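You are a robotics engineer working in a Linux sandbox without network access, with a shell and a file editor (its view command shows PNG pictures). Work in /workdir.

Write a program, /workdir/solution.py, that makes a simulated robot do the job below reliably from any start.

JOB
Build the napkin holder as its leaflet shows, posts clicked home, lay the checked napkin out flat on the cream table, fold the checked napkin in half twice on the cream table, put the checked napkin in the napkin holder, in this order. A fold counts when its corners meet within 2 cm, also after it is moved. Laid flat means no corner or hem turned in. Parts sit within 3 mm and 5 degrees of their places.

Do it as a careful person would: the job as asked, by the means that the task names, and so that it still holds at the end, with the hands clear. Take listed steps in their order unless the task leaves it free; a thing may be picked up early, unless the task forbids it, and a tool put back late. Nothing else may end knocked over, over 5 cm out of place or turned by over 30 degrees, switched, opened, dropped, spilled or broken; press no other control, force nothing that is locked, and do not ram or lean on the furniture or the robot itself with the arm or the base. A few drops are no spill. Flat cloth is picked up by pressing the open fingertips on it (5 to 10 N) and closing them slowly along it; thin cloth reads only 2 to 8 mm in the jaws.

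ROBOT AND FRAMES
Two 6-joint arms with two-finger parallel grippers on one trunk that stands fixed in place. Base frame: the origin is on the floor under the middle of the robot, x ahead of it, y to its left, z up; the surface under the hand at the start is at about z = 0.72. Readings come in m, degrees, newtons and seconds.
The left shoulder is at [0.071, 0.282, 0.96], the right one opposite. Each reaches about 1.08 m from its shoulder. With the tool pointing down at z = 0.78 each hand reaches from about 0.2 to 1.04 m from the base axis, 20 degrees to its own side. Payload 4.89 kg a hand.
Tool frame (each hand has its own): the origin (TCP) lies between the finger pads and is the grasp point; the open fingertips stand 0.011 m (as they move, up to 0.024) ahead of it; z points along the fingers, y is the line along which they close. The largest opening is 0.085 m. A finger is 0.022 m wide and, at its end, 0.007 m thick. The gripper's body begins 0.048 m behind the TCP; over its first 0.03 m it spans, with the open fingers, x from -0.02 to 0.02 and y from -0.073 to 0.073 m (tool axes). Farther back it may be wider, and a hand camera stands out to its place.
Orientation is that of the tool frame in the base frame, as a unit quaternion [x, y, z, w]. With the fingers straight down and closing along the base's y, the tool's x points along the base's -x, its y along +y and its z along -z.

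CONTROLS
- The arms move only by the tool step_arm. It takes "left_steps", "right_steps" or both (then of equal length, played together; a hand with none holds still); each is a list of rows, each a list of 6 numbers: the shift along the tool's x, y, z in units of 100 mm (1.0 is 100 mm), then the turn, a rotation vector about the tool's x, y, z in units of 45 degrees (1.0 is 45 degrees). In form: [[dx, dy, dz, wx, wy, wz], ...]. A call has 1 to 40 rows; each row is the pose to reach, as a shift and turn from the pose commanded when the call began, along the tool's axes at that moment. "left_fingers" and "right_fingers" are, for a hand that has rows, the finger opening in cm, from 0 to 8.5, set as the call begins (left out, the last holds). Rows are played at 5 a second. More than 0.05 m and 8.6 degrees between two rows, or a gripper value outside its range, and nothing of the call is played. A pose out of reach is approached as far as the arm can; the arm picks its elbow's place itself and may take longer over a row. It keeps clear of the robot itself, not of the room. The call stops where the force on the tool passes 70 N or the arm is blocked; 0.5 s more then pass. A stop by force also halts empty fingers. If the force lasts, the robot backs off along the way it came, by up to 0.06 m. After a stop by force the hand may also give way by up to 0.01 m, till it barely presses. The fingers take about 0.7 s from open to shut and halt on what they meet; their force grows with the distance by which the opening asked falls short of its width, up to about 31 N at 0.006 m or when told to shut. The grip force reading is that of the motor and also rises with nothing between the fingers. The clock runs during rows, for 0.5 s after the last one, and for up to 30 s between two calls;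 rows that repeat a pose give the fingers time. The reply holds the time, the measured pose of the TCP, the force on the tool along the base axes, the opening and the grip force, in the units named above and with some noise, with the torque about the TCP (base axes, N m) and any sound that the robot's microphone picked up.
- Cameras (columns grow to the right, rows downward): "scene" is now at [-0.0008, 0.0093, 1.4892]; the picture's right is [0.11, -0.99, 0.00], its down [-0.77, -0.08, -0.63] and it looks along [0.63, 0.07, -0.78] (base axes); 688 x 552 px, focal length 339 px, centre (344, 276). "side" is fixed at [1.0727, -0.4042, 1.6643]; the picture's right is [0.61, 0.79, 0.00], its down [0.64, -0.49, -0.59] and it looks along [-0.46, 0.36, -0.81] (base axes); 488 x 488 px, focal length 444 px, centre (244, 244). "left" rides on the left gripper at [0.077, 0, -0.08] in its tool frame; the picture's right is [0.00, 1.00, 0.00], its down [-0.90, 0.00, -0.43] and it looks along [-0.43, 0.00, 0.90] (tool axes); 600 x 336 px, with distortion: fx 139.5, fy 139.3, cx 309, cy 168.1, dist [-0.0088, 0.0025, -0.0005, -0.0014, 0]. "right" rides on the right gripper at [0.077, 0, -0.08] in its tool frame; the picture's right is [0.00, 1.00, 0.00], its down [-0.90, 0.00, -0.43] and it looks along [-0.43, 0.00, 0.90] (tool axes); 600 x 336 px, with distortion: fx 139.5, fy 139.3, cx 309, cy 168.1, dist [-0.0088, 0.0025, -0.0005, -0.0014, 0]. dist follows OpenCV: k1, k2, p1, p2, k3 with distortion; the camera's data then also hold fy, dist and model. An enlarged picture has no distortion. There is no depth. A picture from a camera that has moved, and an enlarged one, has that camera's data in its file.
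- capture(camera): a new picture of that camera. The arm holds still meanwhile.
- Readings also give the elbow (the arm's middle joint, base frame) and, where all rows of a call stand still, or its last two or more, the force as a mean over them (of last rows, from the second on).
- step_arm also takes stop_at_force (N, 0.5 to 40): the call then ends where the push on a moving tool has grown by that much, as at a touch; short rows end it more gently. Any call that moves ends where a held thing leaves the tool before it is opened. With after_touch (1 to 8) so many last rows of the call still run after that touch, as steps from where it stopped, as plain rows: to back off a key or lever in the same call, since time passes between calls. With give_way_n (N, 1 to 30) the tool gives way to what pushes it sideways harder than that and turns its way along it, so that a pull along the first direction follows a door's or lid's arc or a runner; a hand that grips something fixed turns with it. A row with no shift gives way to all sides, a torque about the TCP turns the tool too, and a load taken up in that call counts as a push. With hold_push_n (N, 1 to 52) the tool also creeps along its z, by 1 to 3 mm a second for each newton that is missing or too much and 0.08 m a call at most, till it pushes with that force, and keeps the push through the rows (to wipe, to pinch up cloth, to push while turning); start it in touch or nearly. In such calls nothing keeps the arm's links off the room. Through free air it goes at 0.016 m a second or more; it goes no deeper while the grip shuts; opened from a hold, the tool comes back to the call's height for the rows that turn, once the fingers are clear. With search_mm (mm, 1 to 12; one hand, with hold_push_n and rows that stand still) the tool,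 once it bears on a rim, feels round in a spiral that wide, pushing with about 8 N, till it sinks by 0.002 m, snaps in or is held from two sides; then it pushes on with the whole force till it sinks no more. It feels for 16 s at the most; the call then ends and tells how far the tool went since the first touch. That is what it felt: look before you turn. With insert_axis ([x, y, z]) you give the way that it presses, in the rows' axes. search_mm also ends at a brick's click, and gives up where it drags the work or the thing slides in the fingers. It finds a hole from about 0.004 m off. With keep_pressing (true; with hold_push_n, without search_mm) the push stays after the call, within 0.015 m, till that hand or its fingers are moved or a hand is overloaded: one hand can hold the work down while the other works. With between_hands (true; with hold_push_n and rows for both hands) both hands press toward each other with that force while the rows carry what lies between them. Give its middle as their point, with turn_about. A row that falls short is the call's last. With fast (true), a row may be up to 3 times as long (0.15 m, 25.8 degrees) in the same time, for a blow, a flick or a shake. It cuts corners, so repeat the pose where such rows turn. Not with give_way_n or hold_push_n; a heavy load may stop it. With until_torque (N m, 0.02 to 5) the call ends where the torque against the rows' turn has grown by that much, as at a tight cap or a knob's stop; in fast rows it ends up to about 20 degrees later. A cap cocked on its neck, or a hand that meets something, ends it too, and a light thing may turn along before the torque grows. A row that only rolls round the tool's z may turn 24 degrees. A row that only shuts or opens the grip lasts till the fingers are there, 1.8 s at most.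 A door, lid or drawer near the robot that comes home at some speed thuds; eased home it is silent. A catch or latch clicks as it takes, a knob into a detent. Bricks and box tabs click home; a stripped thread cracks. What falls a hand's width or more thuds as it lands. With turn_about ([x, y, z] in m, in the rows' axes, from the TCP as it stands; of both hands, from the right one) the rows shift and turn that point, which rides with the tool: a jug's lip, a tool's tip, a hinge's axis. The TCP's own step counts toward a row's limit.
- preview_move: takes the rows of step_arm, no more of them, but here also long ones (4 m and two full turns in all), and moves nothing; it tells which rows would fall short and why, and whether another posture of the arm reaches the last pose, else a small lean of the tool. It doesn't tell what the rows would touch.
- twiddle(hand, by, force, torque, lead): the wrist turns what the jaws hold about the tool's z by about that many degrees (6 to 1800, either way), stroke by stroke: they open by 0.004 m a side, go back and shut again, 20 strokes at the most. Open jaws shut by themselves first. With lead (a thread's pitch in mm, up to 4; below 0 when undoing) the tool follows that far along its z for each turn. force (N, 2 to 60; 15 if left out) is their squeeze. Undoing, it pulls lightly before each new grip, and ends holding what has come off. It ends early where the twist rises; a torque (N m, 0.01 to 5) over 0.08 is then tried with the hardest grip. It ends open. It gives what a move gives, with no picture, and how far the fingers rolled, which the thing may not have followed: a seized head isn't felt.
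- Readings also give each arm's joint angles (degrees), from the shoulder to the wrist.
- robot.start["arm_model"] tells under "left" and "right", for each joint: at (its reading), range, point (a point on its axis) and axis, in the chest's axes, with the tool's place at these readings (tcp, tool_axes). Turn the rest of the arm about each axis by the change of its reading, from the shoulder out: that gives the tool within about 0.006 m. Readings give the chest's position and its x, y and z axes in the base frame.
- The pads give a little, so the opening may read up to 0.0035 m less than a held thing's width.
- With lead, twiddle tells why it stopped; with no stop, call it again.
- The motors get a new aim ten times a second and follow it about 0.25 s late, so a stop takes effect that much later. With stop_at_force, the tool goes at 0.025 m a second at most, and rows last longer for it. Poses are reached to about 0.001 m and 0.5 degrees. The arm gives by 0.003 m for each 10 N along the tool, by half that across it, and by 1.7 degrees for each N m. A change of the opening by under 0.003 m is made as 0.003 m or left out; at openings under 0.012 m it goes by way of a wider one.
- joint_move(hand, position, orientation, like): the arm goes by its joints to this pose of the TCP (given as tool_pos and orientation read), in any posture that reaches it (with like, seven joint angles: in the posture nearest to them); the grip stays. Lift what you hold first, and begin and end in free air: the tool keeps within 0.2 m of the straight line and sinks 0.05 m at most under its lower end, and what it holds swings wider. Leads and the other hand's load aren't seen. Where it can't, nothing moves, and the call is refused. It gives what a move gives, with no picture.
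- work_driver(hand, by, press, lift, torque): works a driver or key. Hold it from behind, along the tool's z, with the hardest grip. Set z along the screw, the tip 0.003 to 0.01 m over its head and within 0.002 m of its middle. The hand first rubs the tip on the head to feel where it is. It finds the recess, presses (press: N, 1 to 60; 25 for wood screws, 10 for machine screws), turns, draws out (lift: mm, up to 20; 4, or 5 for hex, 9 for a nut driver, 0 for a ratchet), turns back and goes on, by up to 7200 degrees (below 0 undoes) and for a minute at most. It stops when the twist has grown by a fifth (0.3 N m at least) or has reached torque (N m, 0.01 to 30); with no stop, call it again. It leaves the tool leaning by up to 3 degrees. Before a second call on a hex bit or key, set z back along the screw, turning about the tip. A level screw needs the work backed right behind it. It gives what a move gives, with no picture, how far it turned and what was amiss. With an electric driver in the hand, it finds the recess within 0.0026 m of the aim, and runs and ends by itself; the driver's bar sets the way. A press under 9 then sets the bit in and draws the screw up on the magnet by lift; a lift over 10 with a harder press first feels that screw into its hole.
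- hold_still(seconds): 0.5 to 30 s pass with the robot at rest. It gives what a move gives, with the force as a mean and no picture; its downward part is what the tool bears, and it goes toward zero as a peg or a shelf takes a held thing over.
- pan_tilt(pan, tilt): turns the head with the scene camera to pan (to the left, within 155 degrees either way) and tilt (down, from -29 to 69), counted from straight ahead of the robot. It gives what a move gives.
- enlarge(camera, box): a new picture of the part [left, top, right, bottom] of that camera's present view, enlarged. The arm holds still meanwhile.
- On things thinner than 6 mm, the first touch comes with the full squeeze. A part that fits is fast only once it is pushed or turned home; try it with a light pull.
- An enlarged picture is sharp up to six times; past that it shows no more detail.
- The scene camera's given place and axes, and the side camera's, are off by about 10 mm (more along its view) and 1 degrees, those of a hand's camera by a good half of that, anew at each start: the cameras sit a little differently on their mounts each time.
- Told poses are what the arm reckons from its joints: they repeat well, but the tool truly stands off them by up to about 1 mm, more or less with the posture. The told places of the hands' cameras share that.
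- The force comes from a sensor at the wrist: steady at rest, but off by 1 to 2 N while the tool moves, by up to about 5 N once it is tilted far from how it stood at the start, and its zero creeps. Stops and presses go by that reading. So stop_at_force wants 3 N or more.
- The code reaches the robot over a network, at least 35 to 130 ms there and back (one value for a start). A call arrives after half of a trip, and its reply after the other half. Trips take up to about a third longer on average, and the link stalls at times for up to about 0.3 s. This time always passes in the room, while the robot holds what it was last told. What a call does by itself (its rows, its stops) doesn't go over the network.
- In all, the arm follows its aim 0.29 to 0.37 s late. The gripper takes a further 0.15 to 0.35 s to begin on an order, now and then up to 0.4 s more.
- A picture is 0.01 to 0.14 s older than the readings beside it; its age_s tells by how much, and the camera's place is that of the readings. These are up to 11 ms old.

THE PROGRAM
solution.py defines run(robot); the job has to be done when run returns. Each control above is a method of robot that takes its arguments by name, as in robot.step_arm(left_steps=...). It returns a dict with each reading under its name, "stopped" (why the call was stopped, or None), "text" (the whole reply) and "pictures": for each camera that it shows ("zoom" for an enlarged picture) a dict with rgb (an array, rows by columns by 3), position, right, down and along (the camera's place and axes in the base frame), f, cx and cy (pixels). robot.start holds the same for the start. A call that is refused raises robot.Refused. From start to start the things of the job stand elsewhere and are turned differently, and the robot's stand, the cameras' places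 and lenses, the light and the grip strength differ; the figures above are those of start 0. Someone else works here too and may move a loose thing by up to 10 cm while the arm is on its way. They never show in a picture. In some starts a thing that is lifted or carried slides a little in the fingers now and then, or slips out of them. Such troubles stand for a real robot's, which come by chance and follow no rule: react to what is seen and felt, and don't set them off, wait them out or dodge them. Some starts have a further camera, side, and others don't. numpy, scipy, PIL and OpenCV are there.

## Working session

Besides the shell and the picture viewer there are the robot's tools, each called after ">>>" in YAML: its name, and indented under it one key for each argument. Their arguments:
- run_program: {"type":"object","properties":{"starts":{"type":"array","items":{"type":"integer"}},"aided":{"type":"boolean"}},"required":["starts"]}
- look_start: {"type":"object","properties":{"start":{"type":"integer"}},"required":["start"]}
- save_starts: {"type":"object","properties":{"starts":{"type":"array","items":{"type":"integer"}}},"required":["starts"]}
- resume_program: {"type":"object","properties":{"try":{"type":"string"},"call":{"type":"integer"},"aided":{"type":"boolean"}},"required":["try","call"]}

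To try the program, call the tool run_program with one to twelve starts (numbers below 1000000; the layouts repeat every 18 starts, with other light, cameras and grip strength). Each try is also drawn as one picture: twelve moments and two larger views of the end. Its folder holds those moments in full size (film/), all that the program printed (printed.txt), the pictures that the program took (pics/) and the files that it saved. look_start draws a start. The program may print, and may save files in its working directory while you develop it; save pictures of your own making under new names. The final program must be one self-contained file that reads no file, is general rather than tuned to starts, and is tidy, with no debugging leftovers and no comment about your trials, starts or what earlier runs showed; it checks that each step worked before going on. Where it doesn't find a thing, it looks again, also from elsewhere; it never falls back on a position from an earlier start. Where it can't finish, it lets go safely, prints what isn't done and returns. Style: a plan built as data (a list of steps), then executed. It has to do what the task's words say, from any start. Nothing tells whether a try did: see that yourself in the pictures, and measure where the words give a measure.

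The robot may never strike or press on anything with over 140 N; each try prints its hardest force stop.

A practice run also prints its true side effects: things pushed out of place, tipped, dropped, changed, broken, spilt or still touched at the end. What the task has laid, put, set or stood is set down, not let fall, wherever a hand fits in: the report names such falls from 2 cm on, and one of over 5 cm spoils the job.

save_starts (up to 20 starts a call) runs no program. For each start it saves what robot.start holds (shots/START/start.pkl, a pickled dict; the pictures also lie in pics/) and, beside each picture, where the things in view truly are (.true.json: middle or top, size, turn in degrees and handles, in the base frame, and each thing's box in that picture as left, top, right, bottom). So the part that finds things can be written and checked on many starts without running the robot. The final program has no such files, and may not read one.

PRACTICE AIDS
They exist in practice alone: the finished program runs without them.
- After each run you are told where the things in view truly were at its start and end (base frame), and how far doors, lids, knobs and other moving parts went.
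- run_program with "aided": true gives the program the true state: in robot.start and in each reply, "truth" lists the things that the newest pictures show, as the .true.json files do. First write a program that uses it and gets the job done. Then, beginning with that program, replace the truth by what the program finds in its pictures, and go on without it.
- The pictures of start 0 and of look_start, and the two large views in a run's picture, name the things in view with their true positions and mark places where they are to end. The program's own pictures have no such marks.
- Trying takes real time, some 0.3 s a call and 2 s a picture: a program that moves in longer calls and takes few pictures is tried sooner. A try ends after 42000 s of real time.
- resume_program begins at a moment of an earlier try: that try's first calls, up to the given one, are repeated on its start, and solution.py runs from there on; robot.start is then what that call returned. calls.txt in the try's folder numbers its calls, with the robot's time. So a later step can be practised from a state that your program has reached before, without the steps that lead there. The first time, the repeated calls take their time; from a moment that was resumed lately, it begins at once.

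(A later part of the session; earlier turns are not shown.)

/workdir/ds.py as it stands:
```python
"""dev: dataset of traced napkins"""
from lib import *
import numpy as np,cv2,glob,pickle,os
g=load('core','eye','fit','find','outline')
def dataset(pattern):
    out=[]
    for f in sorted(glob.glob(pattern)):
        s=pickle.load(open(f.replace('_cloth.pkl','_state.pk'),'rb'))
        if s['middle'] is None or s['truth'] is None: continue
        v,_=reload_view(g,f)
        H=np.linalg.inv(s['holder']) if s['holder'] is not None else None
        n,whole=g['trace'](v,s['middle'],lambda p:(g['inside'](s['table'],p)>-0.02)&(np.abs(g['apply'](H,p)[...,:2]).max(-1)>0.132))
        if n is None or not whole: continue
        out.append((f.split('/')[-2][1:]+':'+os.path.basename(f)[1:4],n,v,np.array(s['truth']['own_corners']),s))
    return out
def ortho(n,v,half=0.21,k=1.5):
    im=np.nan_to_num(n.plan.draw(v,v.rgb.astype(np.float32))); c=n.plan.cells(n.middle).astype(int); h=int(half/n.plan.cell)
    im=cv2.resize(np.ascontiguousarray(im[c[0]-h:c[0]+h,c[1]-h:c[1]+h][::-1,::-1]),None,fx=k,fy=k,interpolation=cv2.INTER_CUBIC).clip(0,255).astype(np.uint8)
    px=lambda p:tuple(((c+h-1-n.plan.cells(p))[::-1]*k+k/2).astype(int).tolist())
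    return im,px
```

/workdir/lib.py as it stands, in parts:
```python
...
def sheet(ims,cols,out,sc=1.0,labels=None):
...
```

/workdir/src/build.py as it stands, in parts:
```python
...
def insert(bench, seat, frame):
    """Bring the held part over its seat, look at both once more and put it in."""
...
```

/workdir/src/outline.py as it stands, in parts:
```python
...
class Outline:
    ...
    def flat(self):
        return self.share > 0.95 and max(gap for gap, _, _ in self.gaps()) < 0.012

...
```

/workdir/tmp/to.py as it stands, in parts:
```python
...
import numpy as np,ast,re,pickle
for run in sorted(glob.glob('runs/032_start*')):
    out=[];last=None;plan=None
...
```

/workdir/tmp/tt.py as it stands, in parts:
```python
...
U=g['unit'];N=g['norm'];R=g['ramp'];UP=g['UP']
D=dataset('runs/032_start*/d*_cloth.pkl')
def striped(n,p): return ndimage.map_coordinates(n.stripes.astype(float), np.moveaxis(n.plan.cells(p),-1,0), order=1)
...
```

View /workdir/tmp/out.png

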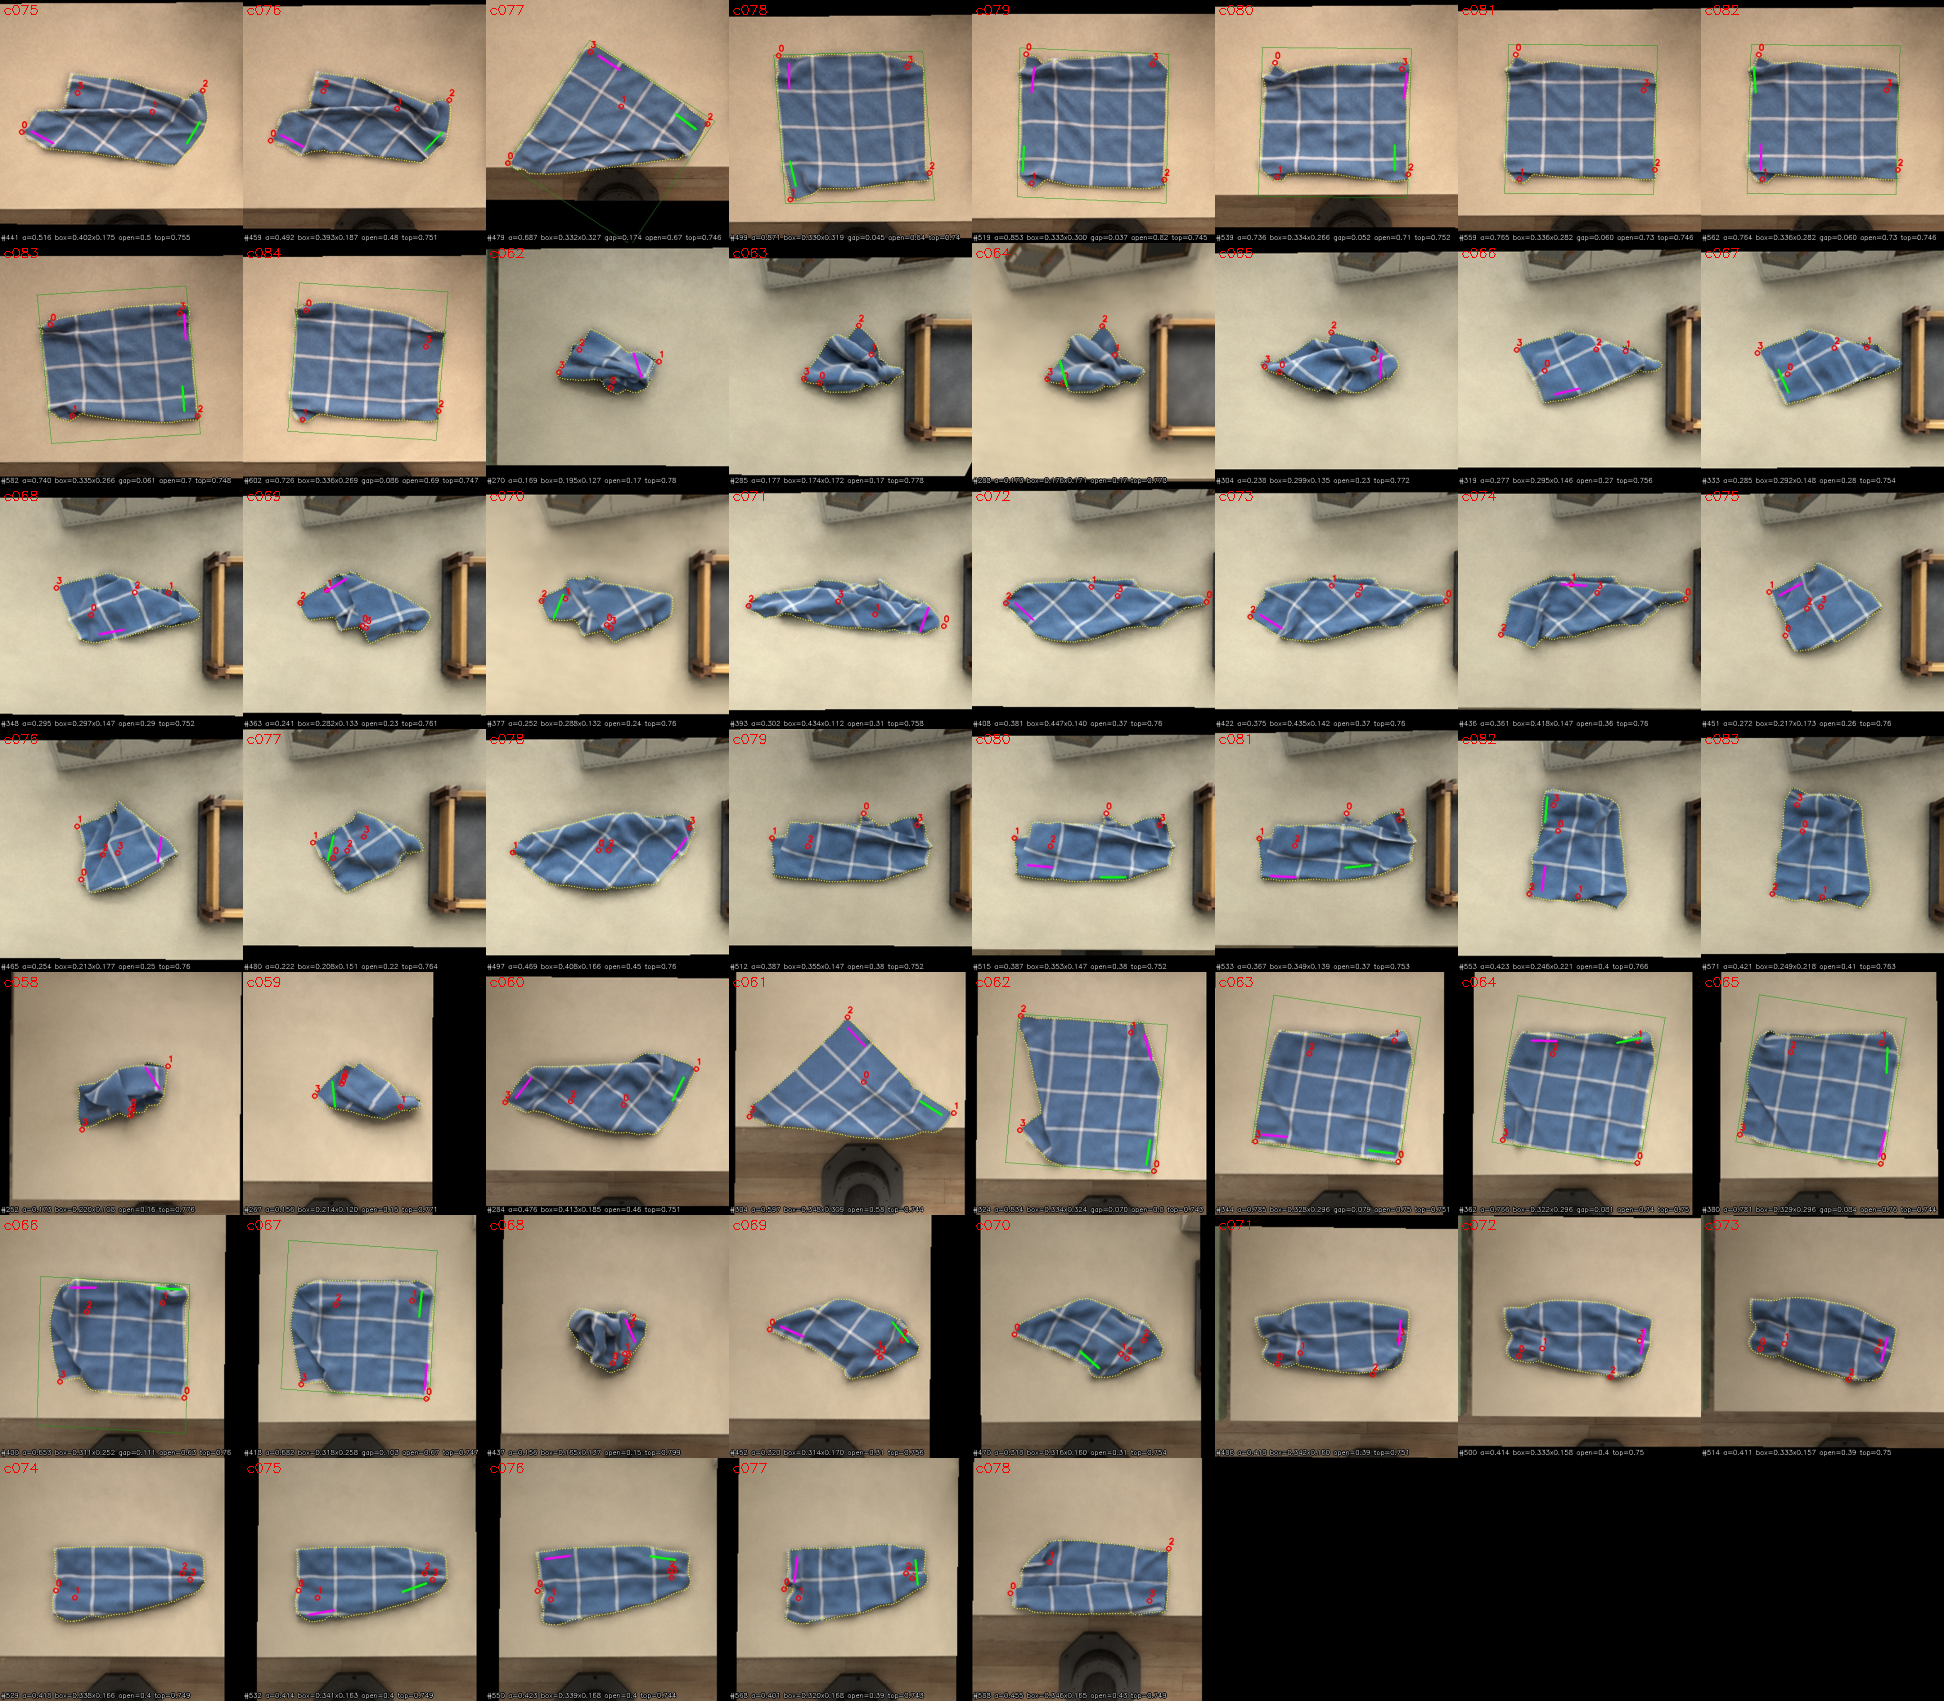

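```bash
cd /workdir
cp src/flat.py tmp/flat_p1.py; cp src/outline.py tmp/outline_marks.py; cat src/bench.py | sed -n 1,263p | grep -v '^$' | cut -c1-170 | sed -n 60,230p; grep -n -B12 -A6 "left the tool" runs/058_start46/log.txt | cut -c1-260 | tail -22
```

```text
        blocks = self.fixtures()
        blocks += [block_of(SLAB if shape is PLATE else shape, frame) for shape, frame in self.things(skip)]
        if self.holder is not None:
            blocks += [(self.holder @ pose(peg), vec(0.004, 0.004, 0.009)) for peg in PEGS]
        return blocks + ([] if self.heap is None else [self.heap])
    def room(self, hand, tool, opening, blocks, loaded=False):
        """The least distance of hand and wrist from the blocks; below 0 also where the arm can't take the pose."""
        arm = self.rig.arms[hand]
        if arm.margin(tool) < 4:
            return -1.0
        balls = hand_balls(round(opening, 3)).copy()
        if loaded and self.load is not None and self.load.hand == hand:
            balls = np.r_[balls, np.c_[apply(self.load.frame, self.load.shape.corners), np.full(8, 0.005)]]
        balls[:, :3] = apply(tool, balls[:, :3])
        other_arm = block(arm.root * (1, -1, 1) + (0.09, 0, 0.24), (0.13, 0.14, 0.35))
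        return room_around(np.r_[balls, np.c_[arm.solve(tool)[1][2:], np.full(3, 0.075)]], blocks + [other_arm])
    def passable(self, hand, stops, blocks):
        for begin, end in zip(stops, stops[1:]):
            between, angle = self.rig.arms[hand].line(begin, end)
            count = 2 + int(max(norm(end[:3, 3] - begin[:3, 3]) / 0.04, angle / 8))
            if min(self.room(hand, between(k / count), 0.06, blocks, True) for k in range(1, count)) < 0:
                return False
        return True
    def travel(self, hand, goal, fingers=None, speed=0.24):
        """Up, across and down to the goal, by the lowest way that is free."""
        here, blocks, root = self.rig.tool(hand), self.blocks(), self.rig.arms[hand].root
        for height, drawn_in in itertools.product((0.83, 0.92, 1.05), (False, True)):
            stops = [shifted(frame, UP * max(0, height - frame[2, 3])) for frame in (here, goal)]
            if drawn_in:
                out = heading(stops[0][:3, 3] + stops[1][:3, 3] - 2 * root)
                yaw = sum(self.rig.arms[hand].yaw(frame) for frame in stops) / 2
                stops.insert(1, pose(at_height(root + direction(out) * 0.5, height + 0.05), facing(yaw)))
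            if self.passable(hand, stops, blocks):
                break
        else:
            raise Trouble(f"no free way for the {hand} hand")
        stops = [b for a, b in zip([here] + stops, stops + [goal]) if not np.allclose(a, b)]
        reply = self.rig.move(hand, *stops or [goal], fingers=fingers, speed=speed)
        if reply["stopped"] or norm(self.rig.place(hand) - goal[:3, 3]) > 0.01:
            raise Trouble(f"the {hand} hand did not get there: {reply['stopped']}")
    def park(self, hand):
        side = 1 if hand == "left" else -1
        spot = vec(0.33, side * 0.75, 1.08)
        if norm(self.rig.place(hand) - spot) > 0.05:
            self.travel(hand, pose(spot, facing(side * 20)))
    def take_over(self, hand):
        """Get the other arm out of this one's way."""
        self.park(HANDS[hand == "left"])
    def viewpoint(self, hand, target, distance, yaw=0.0):
        """A pose from which the hand's camera sees the target from as straight above as the arm allows."""
        out, blocks = heading(target - self.rig.arms[hand].root), self.blocks()
        for lean in (-10, 0, 10, 20, 30, 40, 50):
            tool = self.eyes[hand].aim(target, distance, turn(direction(out - 90), lean) @ facing(yaw))
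            if self.room(hand, tool, 0.085, blocks) > 0.02:
                return tool
        return None
    def view(self, hand, points, distance, yaw=0.0):
        """Go and look at the points from above."""
        tool = self.viewpoint(hand, np.mean(points, axis=0), distance, yaw)
        if tool is None:
            raise Trouble(f"the {hand} hand's camera can't get there")
        self.take_over(hand)
        self.travel(hand, tool, fingers=0.085)
        return self.eyes[hand].look(points)
    def nearer_hand(self, place):
        return min(HANDS, key=lambda hand: abs(norm(at_height(place - self.rig.arms[hand].root, 0)) - 0.5))
    def supports(self, middle, half, cell):
        """Points of a grid about `middle` on the table or on the plate."""
        places = Plan(middle, half, cell).grid().reshape(-1, 3)
        places = places[inside(self.table, places) > -0.01]
        on_plate = np.abs(apply(np.linalg.inv(self.holder), places)[:, :2]).max(1) < SLAB.half[0]
        places[on_plate, 2] = self.holder[2, 3]
        return places
def area(middle, half, height=0.05):
    """The corners of a box that stands on the table."""
    return at_height(middle, TABLE + height / 2) + SIGNS * (half, half, height / 2)
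# ---------------------------------------------------------------- grips and regrips
SEATS = {("post", k): pose(PEGS[k] + UP * POST.half[2]) for k in range(4)}
SEATS |= {("slat", k): pose((PEGS[k] + PEGS[(k + 1) % 4]) / 2 + UP * 0.028, turn(UP, 90 * k)) for k in range(4)}
LEFT_SLAT, NEAR_SLAT, RIGHT_SLAT, FAR_SLAT = (("slat", k) for k in range(4))
SYMMETRIES = {POST: [pose((0, 0, 0), turn(UP, 90 * k)) for k in range(4)],
              SLAT: [np.diag([a, b, a * b, 1.0]) for a in (1, -1) for b in (1, -1)]}
class Grip:
    """A tool pose in a part's frame, as deep as the fingertips can go and stay within the part's outline."""
    def __init__(self, shape, closing, angle, shift=0.0, spare=0.003):
        y = np.eye(3)[closing]
        z = turn(y, angle) @ np.eye(3)[3 - closing]
        x, point = np.cross(y, z), vec(shift, 0, 0)
        ahead = np.abs(z) > 0.1
        depth = ((shape.half - spare - point * np.sign(z) - 0.011 * np.abs(x))[ahead] / np.abs(z[ahead])).min()
        self.frame = pose(point + z * (min(depth, 0.018) - TIP), np.column_stack([x, y, z]))
        self.width, self.centred = 2 * shape.half[closing], shift == 0
        self.cost = 12 * abs(shift) + 40 * (spare - 0.003)
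        ends = apply(np.linalg.inv(self.frame), shape.corners) - (0.077, 0, -0.08)
        self.cost += 0.6 * (np.degrees(np.arctan2(ends[:, 0], ends[:, 2])).max() > 21)
GRIPS = {POST: [Grip(POST, 1, quarter + angle) for quarter in (0, 90, 180, 270) for angle in (0, 20, 33, 45, 57, 70)],
         SLAT: [Grip(SLAT, 1, angle, shift, spare) for angle in (-40, -20, 0, 20, 40)
                for shift in (0, -0.03, 0.03, -0.06, 0.06) for spare in (0.006, 0.016)]}
PLAY = 0.011
def backed(tool, shape):
    """Where a hand waits and looks before it goes to that pose."""
    return shifted(tool, UP * (0.04 if shape is POST else 0.06) - tool[:3, 2] * 0.05)
def holds(bench, shape, frame, blocks, hands=HANDS):
    """The ways to hold a part that rests in that frame: (hand, grip) -> (cost, tool pose)."""
    found = {}
    for symmetry, grip in itertools.product(SYMMETRIES[shape], GRIPS[shape]):
        tool = frame @ symmetry @ grip.frame
        if abs(tool[2, 1]) > 0.3 or tool[2, 2] > -0.5:
            continue
        for hand in hands:
            arm, opening = bench.rig.arms[hand], grip.width + PLAY
            margin = arm.margin(shifted(tool, UP * 0.1))
            if margin < 6 or bench.room(hand, tool, opening, blocks) < 0.001 or arm.margin(backed(tool, shape)) < 6:
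                continue
            cost = (grip.cost + 1 + tool[2, 2] + max(0, 25 - margin) / 25 + 0.3 * (hand == "left")
                    + max(0, 0.012 - bench.room(hand, tool, opening, blocks[1:])) * 80)
            if cost < found.get((hand, grip), (np.inf,))[0]:
                found[hand, grip] = cost, tool
    return found
def best_leg(first, second):
    """The cheapest way to hold a part at both ends of a carry, as (cost, hand, grip, pick pose, put pose)."""
    legs = [(1 + first[key][0] + second[key][0], *key, first[key][1], second[key][1]) for key in first if key in second]
    return min(legs, key=lambda leg: leg[0], default=(np.inf,) + (None,) * 4)
def rests(bench, part, blocks):
    """Free frames in which the part could be put down for a new grip."""
    reach, plate = norm(part.shape.half) + 0.03, len(bench.fixtures())
    free = [place for place in bench.supports(bench.holder[:3, 3], 0.5, 0.05)
            if inside(bench.table, place) > reach and room_around(np.r_[place + UP * (reach + 0.002), reach][None], blocks) > 0
            and room_around(np.r_[place + UP * 0.013, reach][None], blocks[1:plate] + blocks[plate + 1:]) > 0
            and abs(np.abs(apply(np.linalg.inv(bench.holder), place)[:2]).max() - SLAB.half[0]) > reach]
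    spots = []
    for place in sorted(free, key=lambda place: norm(place - part.place) + norm(place - bench.holder[:3, 3])):
        if len(spots) < 5 and all(norm(place - spot) > 0.12 for spot in spots):
            spots.append(place)
    kinds = [(np.eye(3), yaw) for yaw in range(0, 90 if part.shape is POST else 180, 30)]
    kinds += [(LYING, yaw) for yaw in range(0, 360, 30) if part.shape is POST]
    return [resting(part.shape, turn(UP, yaw) @ axes, spot) for spot in spots for axes, yaw in kinds]
def route(bench, part, goal):
    """The cheapest way to get the part to the goal, with up to two regrips: its cost, its first leg and
    whether that leg ends at the goal."""
    blocks = bench.blocks(skip=part)
    start, end = holds(bench, part.shape, part.frame, blocks), holds(bench, part.shape, goal, blocks)
    direct = best_leg(start, end)
    options = [(direct[0], direct, True)]
    if start and end and direct[0] > 4:
        stops = [holds(bench, part.shape, frame, blocks) for frame in rests(bench, part, blocks)]
        lasts = [best_leg(stop, end)[0] for stop in stops]
        for stop, last in zip(stops, lasts):
            first = best_leg(start, stop)
            if first[0] < np.inf:
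                last = min([last] + [best_leg(stop, other)[0] + more for other, more in zip(stops, lasts) if more < last])
                options.append((first[0] + last, first, False))
    return min(options, key=lambda option: option[0])
665-   >> cloth 67 #418 a=0.682 box=0.318x0.258 gap=0.103 open=0.67 top=0.747  d=[220, 169, 193, 280, 290, 308] z=[1, 1, 1, 2]
666-   >> round [('l', [0.687, -0.139], 85, 40), ('r', [0.847, -0.145], 83, 15)]
667-   >> plan -1.67 [1.0, 1.0] hem spin 3 way -90 tilt -20 run 0.17 [0.7628 0.0109]
668-#419 t=851.0 real=2732 step_arm {'right_steps': 22, 'right_fingers': 5.5} | r [0.8466, -0.2651, 0.883] F[-0.3, -0.3, -0.1] o=0.0552 g=0.1 
669-#420 t=856.3 real=2737 step_arm {'left_steps': 19, 'left_fingers': 5.5} | l [0.6892, -0.0169, 0.8799] F[-1.0, -0.5, 0.0] o=0.0552 g=0.1 
670-#421 t=858.7 real=2740 step_arm {'left_steps': 5, 'right_steps': 5} | l [0.6863, -0.1393, 0.8425] F[-0.6, -0.3, 0.1] o=0.0552 g=0.1 | r [0.8466, -0.1446, 0.8419] F[-0.3, -0.3, 0.1] o=0.0552 g=0.0 
671-#422 t=858.7 real=2740 enlarge {'camera': 'left', 'box': [147, 195, 350, 336]} 
672-   >> unmoved 0 0
673-#423 t=860.2 real=2741 step_arm {'left_steps': 4, 'right_steps': 4} | l [0.6874, -0.1385, 0.7667] F[-0.5, -0.5, 0.5] o=0.0552 g=0.1 | r [0.8468, -0.1459, 0.7667] F[-0.1, 0.3, 0.4] o=0.0552 g=0.1 
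674-#424 t=861.9 real=2746 step_arm {'stop_at_force': 6, 'left_steps': 5, 'right_steps': 5} | l [0.6864, -0.1385, 0.7444] F[-0.6, -0.3, 0.6] o=0.0552 g=0.1 | r [0.8469, -0.1457, 0.7452] F[-0.2, -0.5, 0.7] o=0.0552 g=0.0 
675-#425 t=863.3 real=2756 step_arm {'hold_push_n': 6, 'left_steps': 4, 'right_steps': 4} | l [0.6866, -0.1424, 0.7429] F[-0.3, 1.0, 6.5] o=0.0557 g=1.2 | r [0.8475, -0.1442, 0.7434] F[-0.9, -1.3, 5.8] o=0.0557 g=1.7 
676:#426 t=867.5 real=2789 step_arm {'hold_push_n': 6, 'left_steps': 21, 'left_fingers': 0.8, 'right_steps': 21, 'right_fingers': 0.8} | l [0.6904, -0.142, 0.7459] F[-0.7, -0.3, 1.8] o=0.0079 g=0.0 | r [0.8438, -0.1443, 0.7481] F[0.1, 0.1, 0.9] o=0.0084 g=16.8
677-#427 t=869.1 real=2802 step_arm {'left_steps': 5, 'left_fingers': 0.0, 'right_steps': 5, 'right_fingers': 0.0} | l [0.6904, -0.1421, 0.7481] F[0.1, -0.6, 0.1] o=0.0019 g=23.3 | r [0.8435, -0.1446, 0.7503] F[-1.1, -0.3, 0.2] o=0.0084 g=16.4 
678-   >> pinch [(0.0019, 23.3), (0.0084, 16.4)]
679:#428 t=871.6 real=2820 step_arm {'left_steps': 18, 'right_steps': 18} | l [0.69, -0.0743, 0.9835] F[-0.7, -0.1, -0.1] o=0.0019 g=23.7 | r [0.8425, -0.0755, 0.9829] F[-0.6, 0.2, 0.3] o=0.0 g=33.8 stopped in row 8 (right hand): the held thing left the tool; 
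680:   >> TROUBLE the hands did not get there: stopped in row 8 (right hand): the held thing left the tool; the commanded pose is now the measured one
681-#429 t=873.1 real=2831 step_arm {'left_steps': 4} | l [0.6889, -0.0857, 1.0359] F[-0.3, 0.3, -0.4] o=0.0019 g=23.1 
682-#430 t=874.8 real=2843 step_arm {'left_steps': 5} | l [0.7625, 0.0115, 1.0371] F[-0.3, 0.2, -0.3] o=0.0019 g=23.6 
683-#431 t=877.2 real=2861 step_arm {'left_steps': 9} | l [0.762, 0.0114, 0.7742] F[-0.4, 0.3, 0.3] o=0.0019 g=22.9 
684-#432 t=879.4 real=2878 step_arm {'left_steps': 4, 'left_fingers': 6.0} | l [0.7621, 0.0116, 0.7735] F[-0.3, 0.5, 0.2] o=0.0607 g=0.1 
685-#433 t=881.5 real=2886 step_arm {'left_steps': 7} | l [0.7619, 0.0112, 0.8947] F[-0.5, 0.4, -0.9] o=0.0607 g=0.1 
686-#434 t=885.9 real=2892 step_arm {'left_steps': 19} | l [0.3283, 0.749, 1.0806] F[0.1, 0.2, -0.2] o=0.0607 g=0.0 
```

```bash
cd /workdir && cat mock.py && cat tmp/tr.py && sed -n '/^def spread_out/,/^def sweep/p' tmp/cloth_old.py | head -70
```

```text
"""offline kinematic mock of the cloth stage, for all layouts"""
import sys,os,pickle,time,traceback
sys.path.insert(0,'/workdir'); import lib
os.chdir('/workdir/tmp/mock')
g=lib.load('core','eye','fit','find','outline','bench','build','hands','room','flat','fold','dev','main'); globals().update(g); g['DETAIL']=False
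BASES={0:(.67,.046),1:(.79,.045),2:(.84,.045),3:(.69,.045),4:(.59,-.355),5:(.74,-.005),6:(.64,-.105),7:(.44,-.105),8:(.69,-.055),9:(.49,.145),10:(.84,-.305),11:(.84,-.205),13:(.89,.045),14:(.59,-.455),15:(.84,-.055),16:(.54,-.005)}
class Robot:
    class Refused(Exception): pass
    def __init__(s,n):
        s.start=pickle.load(open(f'/workdir/shots/{n}/start.pkl','rb')); s.base=vec(*BASES[n],TABLE); s.holder=s.base.copy()
        s.T={h:pose(s.start[h+'_tool_pos'],Rotation.from_quat(s.start[h+'_orientation']).as_matrix()) for h in HANDS}; s.o={h:.085 for h in HANDS}; s.t=0
        s.mount={h:np.linalg.inv(s.T[h])@camera_frame(s.start['pictures'][h]) for h in HANDS}
        s.cloth=(s.base+(0,.4,0),20,.17,.13,0); s.bad=[]; s.minapart=1
    def reply(s,**k):
        r=dict(t=s.t,text='',stopped=None,**k)
        for h in HANDS: r.update({h+'_tool_pos':s.T[h][:3,3].copy(),h+'_orientation':Rotation.from_matrix(s.T[h][:3,:3]).as_quat(),h+'_opening':s.o[h],h+'_ft_force':[0,0,0],h+'_gripper_force':0})
        return r
    def step_arm(s,**k):
        T0={h:s.T[h].copy() for h in HANDS}; n=max(len(k.get(h+'_steps',[])) for h in HANDS)
        for i in range(n):
            for h in HANDS:
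                if h+'_steps' not in k: continue
                r=np.array(k[h+'_steps'][i]); T=T0[h]@pose(r[:3]/10,rotation(r[3:]*np.pi/4)); d,a=gap_between(s.T[h],T)
                if d>.05 or a>8.6: s.bad.append(('row',h,round(d,3),round(a,1)))
                s.T[h]=T; m=s.bench.rig.arms[h].margin(T)
                if m<2: s.bad.append((s.stage,h,T[:3,3].round(2).tolist(),round(m)))
                else:
                    b=hand_balls(round(s.o[h],3)).copy(); b[:,:3]=apply(T,b[:,:3]); rr=room_around(b,s.bench.blocks()[1:])
                    if rr<0.001: s.bad.append((s.stage,h,'room',T[:3,3].round(2).tolist(),round(rr,3)))
            if all(s.bench.rig.arms[h].solve(s.T[h]) is not None for h in HANDS):
                a=apart(s.bench,s.T)
                if a<0.0: s.bad.append((s.stage,'apart',round(a,3)))
            if k.get('stop_at_force')==3 and 'left_steps' in k and norm((s.T['left']-s.T['right'])[:3,3])>.235: break
        for h in HANDS:
            if h+'_fingers' in k: s.o[h]=max(k[h+'_fingers']/100,.002)
        s.t+=n/5+.6
        return s.reply()
    def enlarge(s,camera,box):
        C=s.T[camera]@s.mount[camera]; l,t,r,b=box; z=min(600/(r-l),332/(b-t)); f=139.5*z; cx=300-((l+r)/2-309)*z; cy=166-((t+b)/2-168)*z
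        u,v=np.meshgrid(np.arange(600)+.5,np.arange(332)+.5); d=np.dstack([(u-cx)/f,(v-cy)/f,np.ones_like(u)])@C[:3,:3].T
        P=C[:3,3]+d*((TABLE-C[2,3])/np.minimum(d[...,2],-1e-3))[...,None]; Q=P-s.base
        im=np.zeros((332,600,3))+(90,60,30); im[(Q[...,0]>-.245)&(Q[...,0]<.435)&(Q[...,1]<.66)]=(220,200,170)
        im[(Q[...,0]>.15)&(Q[...,1]<.05)&(Q[...,1]>-.4)]=(200,200,205); im[(abs(Q[...,1]+.77)<.13)&(abs(Q[...,0])<.1)]=(200,60,50)
        im[np.abs(P-s.bench.holder[:3,3])[...,:2].max(-1)<.127]=(80,75,72)
        c,yaw,a,b,cut=s.cloth; L=(P-c)@turn(UP,yaw); m=(abs(L[...,0])<a/2+.003)&(abs(L[...,1])<b/2+.003)&(L[...,0]+L[...,1]<(a+b)/2+.01-cut)
        im[m]=(70,110,170); im[m&((abs(wrap(L[...,0],.083))<.003)|(abs(wrap(L[...,1],.083))<.003))&(np.abs(L[...,:2]).max(-1)<.162)&(np.abs(L[...,:2]).min(-1)<.12)]=(205,200,215)
        return s.reply(pictures={'zoom':dict(rgb=im.astype(np.uint8),position=C[:3,3],right=C[:3,0],down=C[:3,1],along=C[:3,2],f=f,cx=cx,cy=cy)})
def test(n):
    r=Robot(n); b=r.bench=Bench(r); B=r.base; open('log.txt','w'); said=[]
    g['note']=lambda *a: said.append(' '.join(map(str,a))) if a[0] in('plan','TROUBLE','fold','stow') else None
    g['dbg']=g['dbg_cloth']=lambda *a:None
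    b.holder=pose(B+UP*.012-AHEAD*(.09 if B[0]>.78 else 0)); b.fitted={s:(POST if s[0]=='post' else SLAT) for s in SEATS}; b.back=B[0]+.147
    b.table=np.array([B+vec(x,y,0) for x,y in((-.245,-1.2),(.32,-1.2),(.32,.66),(-.245,.66))]); b.napkin=r.cloth[0]
    for e in b.eyes.values(): e.white=np.log(vec(232,212,182))-np.log(vec(232,212,182)).mean()
    g['check_holder']=lambda *a:None
    def pull(bench,seat,shift): bench.holder=shifted(bench.holder,shift)
    g['pull_holder']=pull
    def wrapf(name,before,after):
        o=ORIG.setdefault(name,g[name])
        def w(*a):
            r.stage=name; before(*a); x=o(*a); after(*a); r.stage='after '+name; return x
        g[name]=w
    nop=lambda *a:None; r.k=0; r.next=None
    def sp(bench,nap,plan):
        r.k+=1; r.cloth=(plan.centre,heading(plan.way)+35,.22,.2,0) if r.k==1 else (plan.centre,heading(plan.way)+2,.328,.328,.09*(r.k==2))
    def fo(bench,nap,plan,*a): r.next=plan and (plan.centre,heading(plan.way),.156,.331 if bench.folds==0 else .156,0)
    def st(*a): r.next=(at_height(b.holder[:3,3],TABLE),0,.16,.16,0)
    def rel(*a):
        if r.next: r.cloth,r.next=r.next,None
    wrapf('spread_out',nop,sp); wrapf('fold',fo,nop); wrapf('put_away',st,nop); wrapf('release',nop,rel)
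    r.stage='start'; t=time.time()
    try:
        for h in HANDS: b.park(h)
        for step in PLAN[9:]: g[step.action.__name__](b)
        res='ok'
    except Trouble as e: res=f'{step.name}: {e}'
    seen={}
    for x in r.bad: seen.setdefault(x[:3] if x[2]=='room' else x[:2],x)
    print(n,BASES[n],res,'spot',None if b.spot is None else b.spot[:2].round(2),'holder',b.holder[:2,3].round(2),'t',round(r.t),'cpu',round(time.time()-t),len(r.bad),list(seen.values())[:5],''.join('\n      '+x for x in said[-int(os.environ.get('N',6)):]),flush=True)
ORIG={}
for n in map(int,sys.argv[1:]) if sys.argv[1:] else BASES: test(n)
"planner on recorded states"
import sys; sys.path.insert(0,'/workdir')
import ds,types,time,pickle,cv2
from ds import *
G=load('core','eye','fit','find','outline','bench','build','hands','room','flat'); ds.g.update(G); globals().update(G)
D=dataset(sys.argv[1]); a,b_,st=map(int,sys.argv[2:5]); ims=[];L=[]
for name,n,v,c,s in D[a:b_:st]:
    b=Bench(types.SimpleNamespace(start=pickle.load(open('shots/0/start.pkl','rb'))))
    b.table,b.holder,b.spot,b.trail=s['table'],s['holder'],s['spot'],s['trail']; b.back,b.back_end=s['back']; b.fitted={k:(POST if k[0]=='post' else SLAT) for k in SEATS}
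    im,px=ortho(n,v,k=1.3); t=time.time()
    for p in c: cv2.circle(im,px(p),3,(255,0,0),-1)
    for h in n.hems:
        for p in h[::3]: cv2.circle(im,px(p),1,(255,255,0),-1)
    for h in holds_on(b,n): cv2.line(im,px(h.point-h.across*.027),px(h.point+h.across*.027),(0,0,0) if h.merit<.55 else (255,128,0) if h.merit<1 else (0,255,255),1)
    try:
        p=best_round(b,n,False,False)
        for hand,h in p.grasp.holds.items(): cv2.line(im,px(h.point-h.across*.027),px(h.point+h.across*.027),(255,0,255) if hand=='left' else (0,255,0),3)
        txt=f"{p.cost:.1f} sp{p.spin:.0f} w{heading(p.way):.0f} t{p.tilt} r{p.run}"
    except Trouble: txt='none'
    cv2.putText(im,txt+f' {time.time()-t:.0f}s',(3,im.shape[0]-5),0,0.42,(0,0,0),1)
    ims.append(im);L.append(name[8:])
sheet(ims,7,'out',1,L)
```

```bash
cd /workdir && grep -n "^def \|^[A-Z_, ]* = " tmp/cloth_old.py | head -50; sed -n '/^def corner_hold/,/^def sweep/p' tmp/cloth_old.py | cut -c1-170 | head -90; cat ds.py | cut -c1-200; grep -n "def pull_holder" -A22 src/build.py | head -40
```

```text
5:AHEAD, LEFT = vec(1, 0, 0), vec(0, 1, 0)
6:SIDES = {"left": 1, "right": -1}
9:def look_down(bench, middle, distance, half=None):
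26:def map_table(bench):
39:def on_holder(bench, points, margin):
43:def strain(bench, spot):
53:def make_room(bench):
84:def handy(bench, leeway):
89:def see_napkin(bench):
114:def touching(point, axes, opening=0.0):
120:def fingertips(bench, hand):
124:def reaching(bench, hand, point, axes, opening=0.0):
132:def contacts(bench, hand, point, across, yaw, opening):
144:def apart(bench, tools):
155:def both_contacts(bench, points, acrosses, opening):
168:def hover(bench, tools, opening):
182:def check_unmoved(bench, hand, napkin):
194:def press_on(bench, tools):
202:def holding(bench, hand):
206:def pinch(bench, tools, drags):
220:def release(bench, hands, opening, *shifts):
227:def carry(bench, stops, speed):
236:def leaning(way, degrees):
241:def abreast(bench, middle, half, bearing, axes, opening=0.0):
248:def held_line(bench, hands):
254:def put_cloth_down(bench):
275:BITE = 0.055
276:PUSH = 6
279:def bites(bench, napkin, inset):
294:def best_pair(bench, napkin, choices):
309:def spread_with_one_hand(bench, choices):
329:def spread_with_both_hands(bench, tools, outs):
357:def spread(bench, napkin, first):
367:def sweep(bench, napkin, gap, point, out):
388:def smooth(bench, napkin):
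408:def lay_flat(bench):
426:FOLD_BITE = 0.06
429:def fold_line(bench, napkin):
439:def fold(bench, napkin, tools, middle, way):
457:def fold_once(bench):
469:def fold_again(bench):
482:def scoop(bench, napkin):
513:def see_into_holder(bench):
521:def put_away(bench):
"""dev: dataset of traced napkins"""
from lib import *
import numpy as np,cv2,glob,pickle,os
g=load('core','eye','fit','find','outline')
def dataset(pattern):
    out=[]
    for f in sorted(glob.glob(pattern)):
        s=pickle.load(open(f.replace('_cloth.pkl','_state.pk'),'rb'))
        if s['middle'] is None or s['truth'] is None: continue
        v,_=reload_view(g,f)
        H=np.linalg.inv(s['holder']) if s['holder'] is not None else None
        n,whole=g['trace'](v,s['middle'],lambda p:(g['inside'](s['table'],p)>-0.02)&(np.abs(g['apply'](H,p)[...,:2]).max(-1)>0.132))
        if n is None or not whole: continue
        out.append((f.split('/')[-2][1:]+':'+os.path.basename(f)[1:4],n,v,np.array(s['truth']['own_corners']),s))
    return out
def ortho(n,v,half=0.21,k=1.5):
    im=np.nan_to_num(n.plan.draw(v,v.rgb.astype(np.float32))); c=n.plan.cells(n.middle).astype(int); h=int(half/n.plan.cell)
    im=cv2.resize(np.ascontiguousarray(im[c[0]-h:c[0]+h,c[1]-h:c[1]+h][::-1,::-1]),None,fx=k,fy=k,interpolation=cv2.INTER_CUBIC).clip(0,255).astype(np.uint8)
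    px=lambda p:tuple(((c+h-1-n.plan.cells(p))[::-1]*k+k/2).astype(int).tolist())
    return im,px
346:def pull_holder(bench, seat, shift):
347-    """Slide the holder by the middle of one of its slats."""
348-    check_holder(bench)
349-    frame = bench.holder @ SEATS[seat]
350-    blocks = bench.fixtures()
351-    cost, hand, grip, tool, _ = best_leg(*[{key: hold for key, hold in holds(bench, SLAT, place, blocks).items() if key[1].centred}
352-                                           for place in (frame, shifted(frame, shift))])
353-    if cost == np.inf:
354-        raise Trouble("no hand reaches the holder's side")
355-    bench.take_over(hand)
356-    bench.travel(hand, shifted(tool, UP * 0.06), fingers=grip.width + PLAY)
357-    close_on(bench, hand, grip, tool)
358-    start = bench.rig.place(hand)
359-    bench.rig.nudge(hand, shift, speed=0.06)
360-    bench.holder = shifted(bench.holder, at_height(bench.rig.place(hand) - start, 0))
361-    let_go(bench, hand, grip)
362-    check_holder(bench)
363-    press_home(bench, seat)
364-
365-
366-def urgency(bench, part):
367-    """How soon a slat should be used: close to the plate it gets walled in, in front of it it is in the way."""
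368-    points = apply(np.linalg.inv(bench.holder) @ part.frame, np.linspace(-part.shape.half, part.shape.half, 9) * (1, 0, 0))
```

```bash
cd /workdir && sed -n 275,356p tmp/cloth_old.py | cut -c1-160; cat > tmp/heaps.py <<'E'
import sys; sys.path.insert(0,'/workdir')
from ds import *
globals().update(g)
ims=[];L=[]
for r in sorted(glob.glob('runs/058_start*'))+sorted(glob.glob('runs/032_start*')):
    fs=sorted(glob.glob(r+'/d*_cloth.pkl'))
    for f in fs[:2]:
        D=dataset(f)
        if not D: continue
        name,n,v,c,s=D[0]
        im,px=ortho(n,v,half=.15,k=2)
        for k,p in enumerate(c): cv2.circle(im,px(p),3,(255,0,0),-1); cv2.putText(im,str(k),px(p),0,.5,(255,0,0),1)
        ims.append(im);L.append(name); break
sheet(ims,5,'out',1,L)
E
python3 tmp/heaps.py
```

```text
BITE = 0.055
PUSH = 6


def bites(bench, napkin, inset):
    """Where the fingers could pinch a tip of the outline, as (merit, tip, middle of the fingers, way out)."""
    found = []
    for (tip, out, sharpness), skew in itertools.product(napkin.tips(), (0, 30, -30)):
        point = tip - out * inset
        out = turn(UP, skew) @ out
        point = point - out * BITE / 2
        while inside(bench.table, point + out * BITE / 2) < 0.012 and norm(point - tip) < 0.1:
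            point = point - out * 0.005
        if napkin.depth(point - out * (BITE / 2 + 0.005))[0] > 0.004:
            trailing = 0 if bench.trail is None else ramp((tip - napkin.middle) @ bench.trail, -0.1, 0.2)
            found.append((sharpness + trailing + 2 * norm(tip - napkin.middle) - abs(skew) / 150, tip, point, out))
    return sorted(found, key=lambda bite: -bite[0])


def best_pair(bench, napkin, choices):
    """The two bites that most look like the ends of one hem, as (merit, tools, ways out)."""
    pairs, best, hemness = [], (-np.inf, None, None), {}
    for left, right in itertools.permutations(choices[:18], 2):
        chord, key = left[1] - right[1], (*left[1], *right[1])
        if abs(heading(chord) - 90) < 70 and 0.13 < norm(chord) < SIDE + 0.025:
            hemness[key] = hemness.get(key) or napkin.hemness(left[1], right[1])
            pairs.append((left[0] + right[0] + 1.5 * hemness[key] + 3 * norm(chord), left, right))
    for merit, left, right in sorted(pairs, key=lambda pair: -pair[0]):
        if merit > best[0]:
            cost, tools = both_contacts(bench, (left[2], right[2]), (left[3], right[3]), BITE)
            best = max(best, (merit - 0.15 * cost, tools, dict(zip(HANDS, (left[3], right[3])))), key=lambda b: b[0])
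    return best


def spread_with_one_hand(bench, choices):
    """Hang the napkin from one tip, which untangles it, and draw it out across the table."""
    options = [(0.3 * cost - merit, hand, tool, out) for merit, _, point, out in choices[:3] for hand in HANDS
               for cost, tool in contacts(bench, hand, point, out, 0, BITE)[:1]]
    if not options:
        raise Trouble("no hand reaches the napkin")
    _, hand, tool, out = min(options, key=lambda option: option[0])
    dbg_plan('one', {hand: tool})
    hover(bench, {hand: tool}, BITE)
    pinch(bench, {hand: tool}, {hand: -out * BITE / 2})
    way, start = -LEFT * SIDES[hand], held_line(bench, [hand])[0]
    middle = handy(bench, 0.04)
    axes = facing(bench.rig.arms[hand].yaw(tool))
    carry(bench, [{hand: reaching(bench, hand, start + UP * z, axes)} for z in (0.15, 0.3, 0.46)], 0.15)
    carry(bench, [{hand: reaching(bench, hand, middle + way * s + UP * z, facing(0), 0.06)}
                  for s, z in ((-0.23, 0.46), (-0.23, 0.39), (0.16, 0.04), (0.2, 0.018))], 0.15)
    release(bench, [hand], 0.06, UP * 0.12)
    bench.napkin, bench.trail = middle, -way


def spread_with_both_hands(bench, tools, outs):
    """Hang the napkin taut between the hands and draw it onto the table, away from the robot."""
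    rig, spot = bench.rig, bench.spot
    dbg_plan('two', tools)
    hover(bench, tools, BITE)
    pinch(bench, tools, {hand: -outs[hand] * BITE / 2 for hand in HANDS})
    start, half, bearing = held_line(bench, HANDS)
    yaws = {hand: rig.arms[hand].yaw(tools[hand]) for hand in HANDS}
    end = spot + AHEAD * 0.105
    hang = vec(max(end[0] - 0.4, 0.22), end[1], TABLE)
    above = vec(max(hang[0], spot[0] - 0.1), end[1], TABLE)

    def lifted(share, z):
        axes = {hand: facing(yaw + share * (-90 * SIDES[hand] - yaw)) for hand, yaw in yaws.items()}
        return abreast(bench, start + share * (above - start) + UP * z, half, bearing + share * (90 - bearing), axes)

    carry(bench, [lifted(0, 0.06), lifted(0.3, 0.2), lifted(0.65, 0.33), lifted(1, 0.41)], 0.15)
    rig.follow({hand: [shifted(rig.tool(hand), LEFT * side * max(0.17 - half, 0.01))] for hand, side in SIDES.items()},
               speed=0.025, stop_at_force=3)
    half = max(half, held_line(bench, HANDS)[1] - 0.004)
    note('span', round(2 * half, 3))
    way = ((0, 0.41, 90), (0, 0.32, 90), (0.25, 0.25, 85), (0.5, 0.175, 75), (0.7, 0.115, 65), (0.9, 0.05, 55), (1, 0.008, 45))
    carry(bench, [abreast(bench, hang + share * (end - hang) + UP * z, half, 90,
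                          {hand: facing(-yaw * side) for hand, side in SIDES.items()}, 0.06 * share) for share, z, yaw in way], 0.15)
    release(bench, HANDS, 0.06, UP * 0.12)
    bench.napkin, bench.trail = spot, -AHEAD
```

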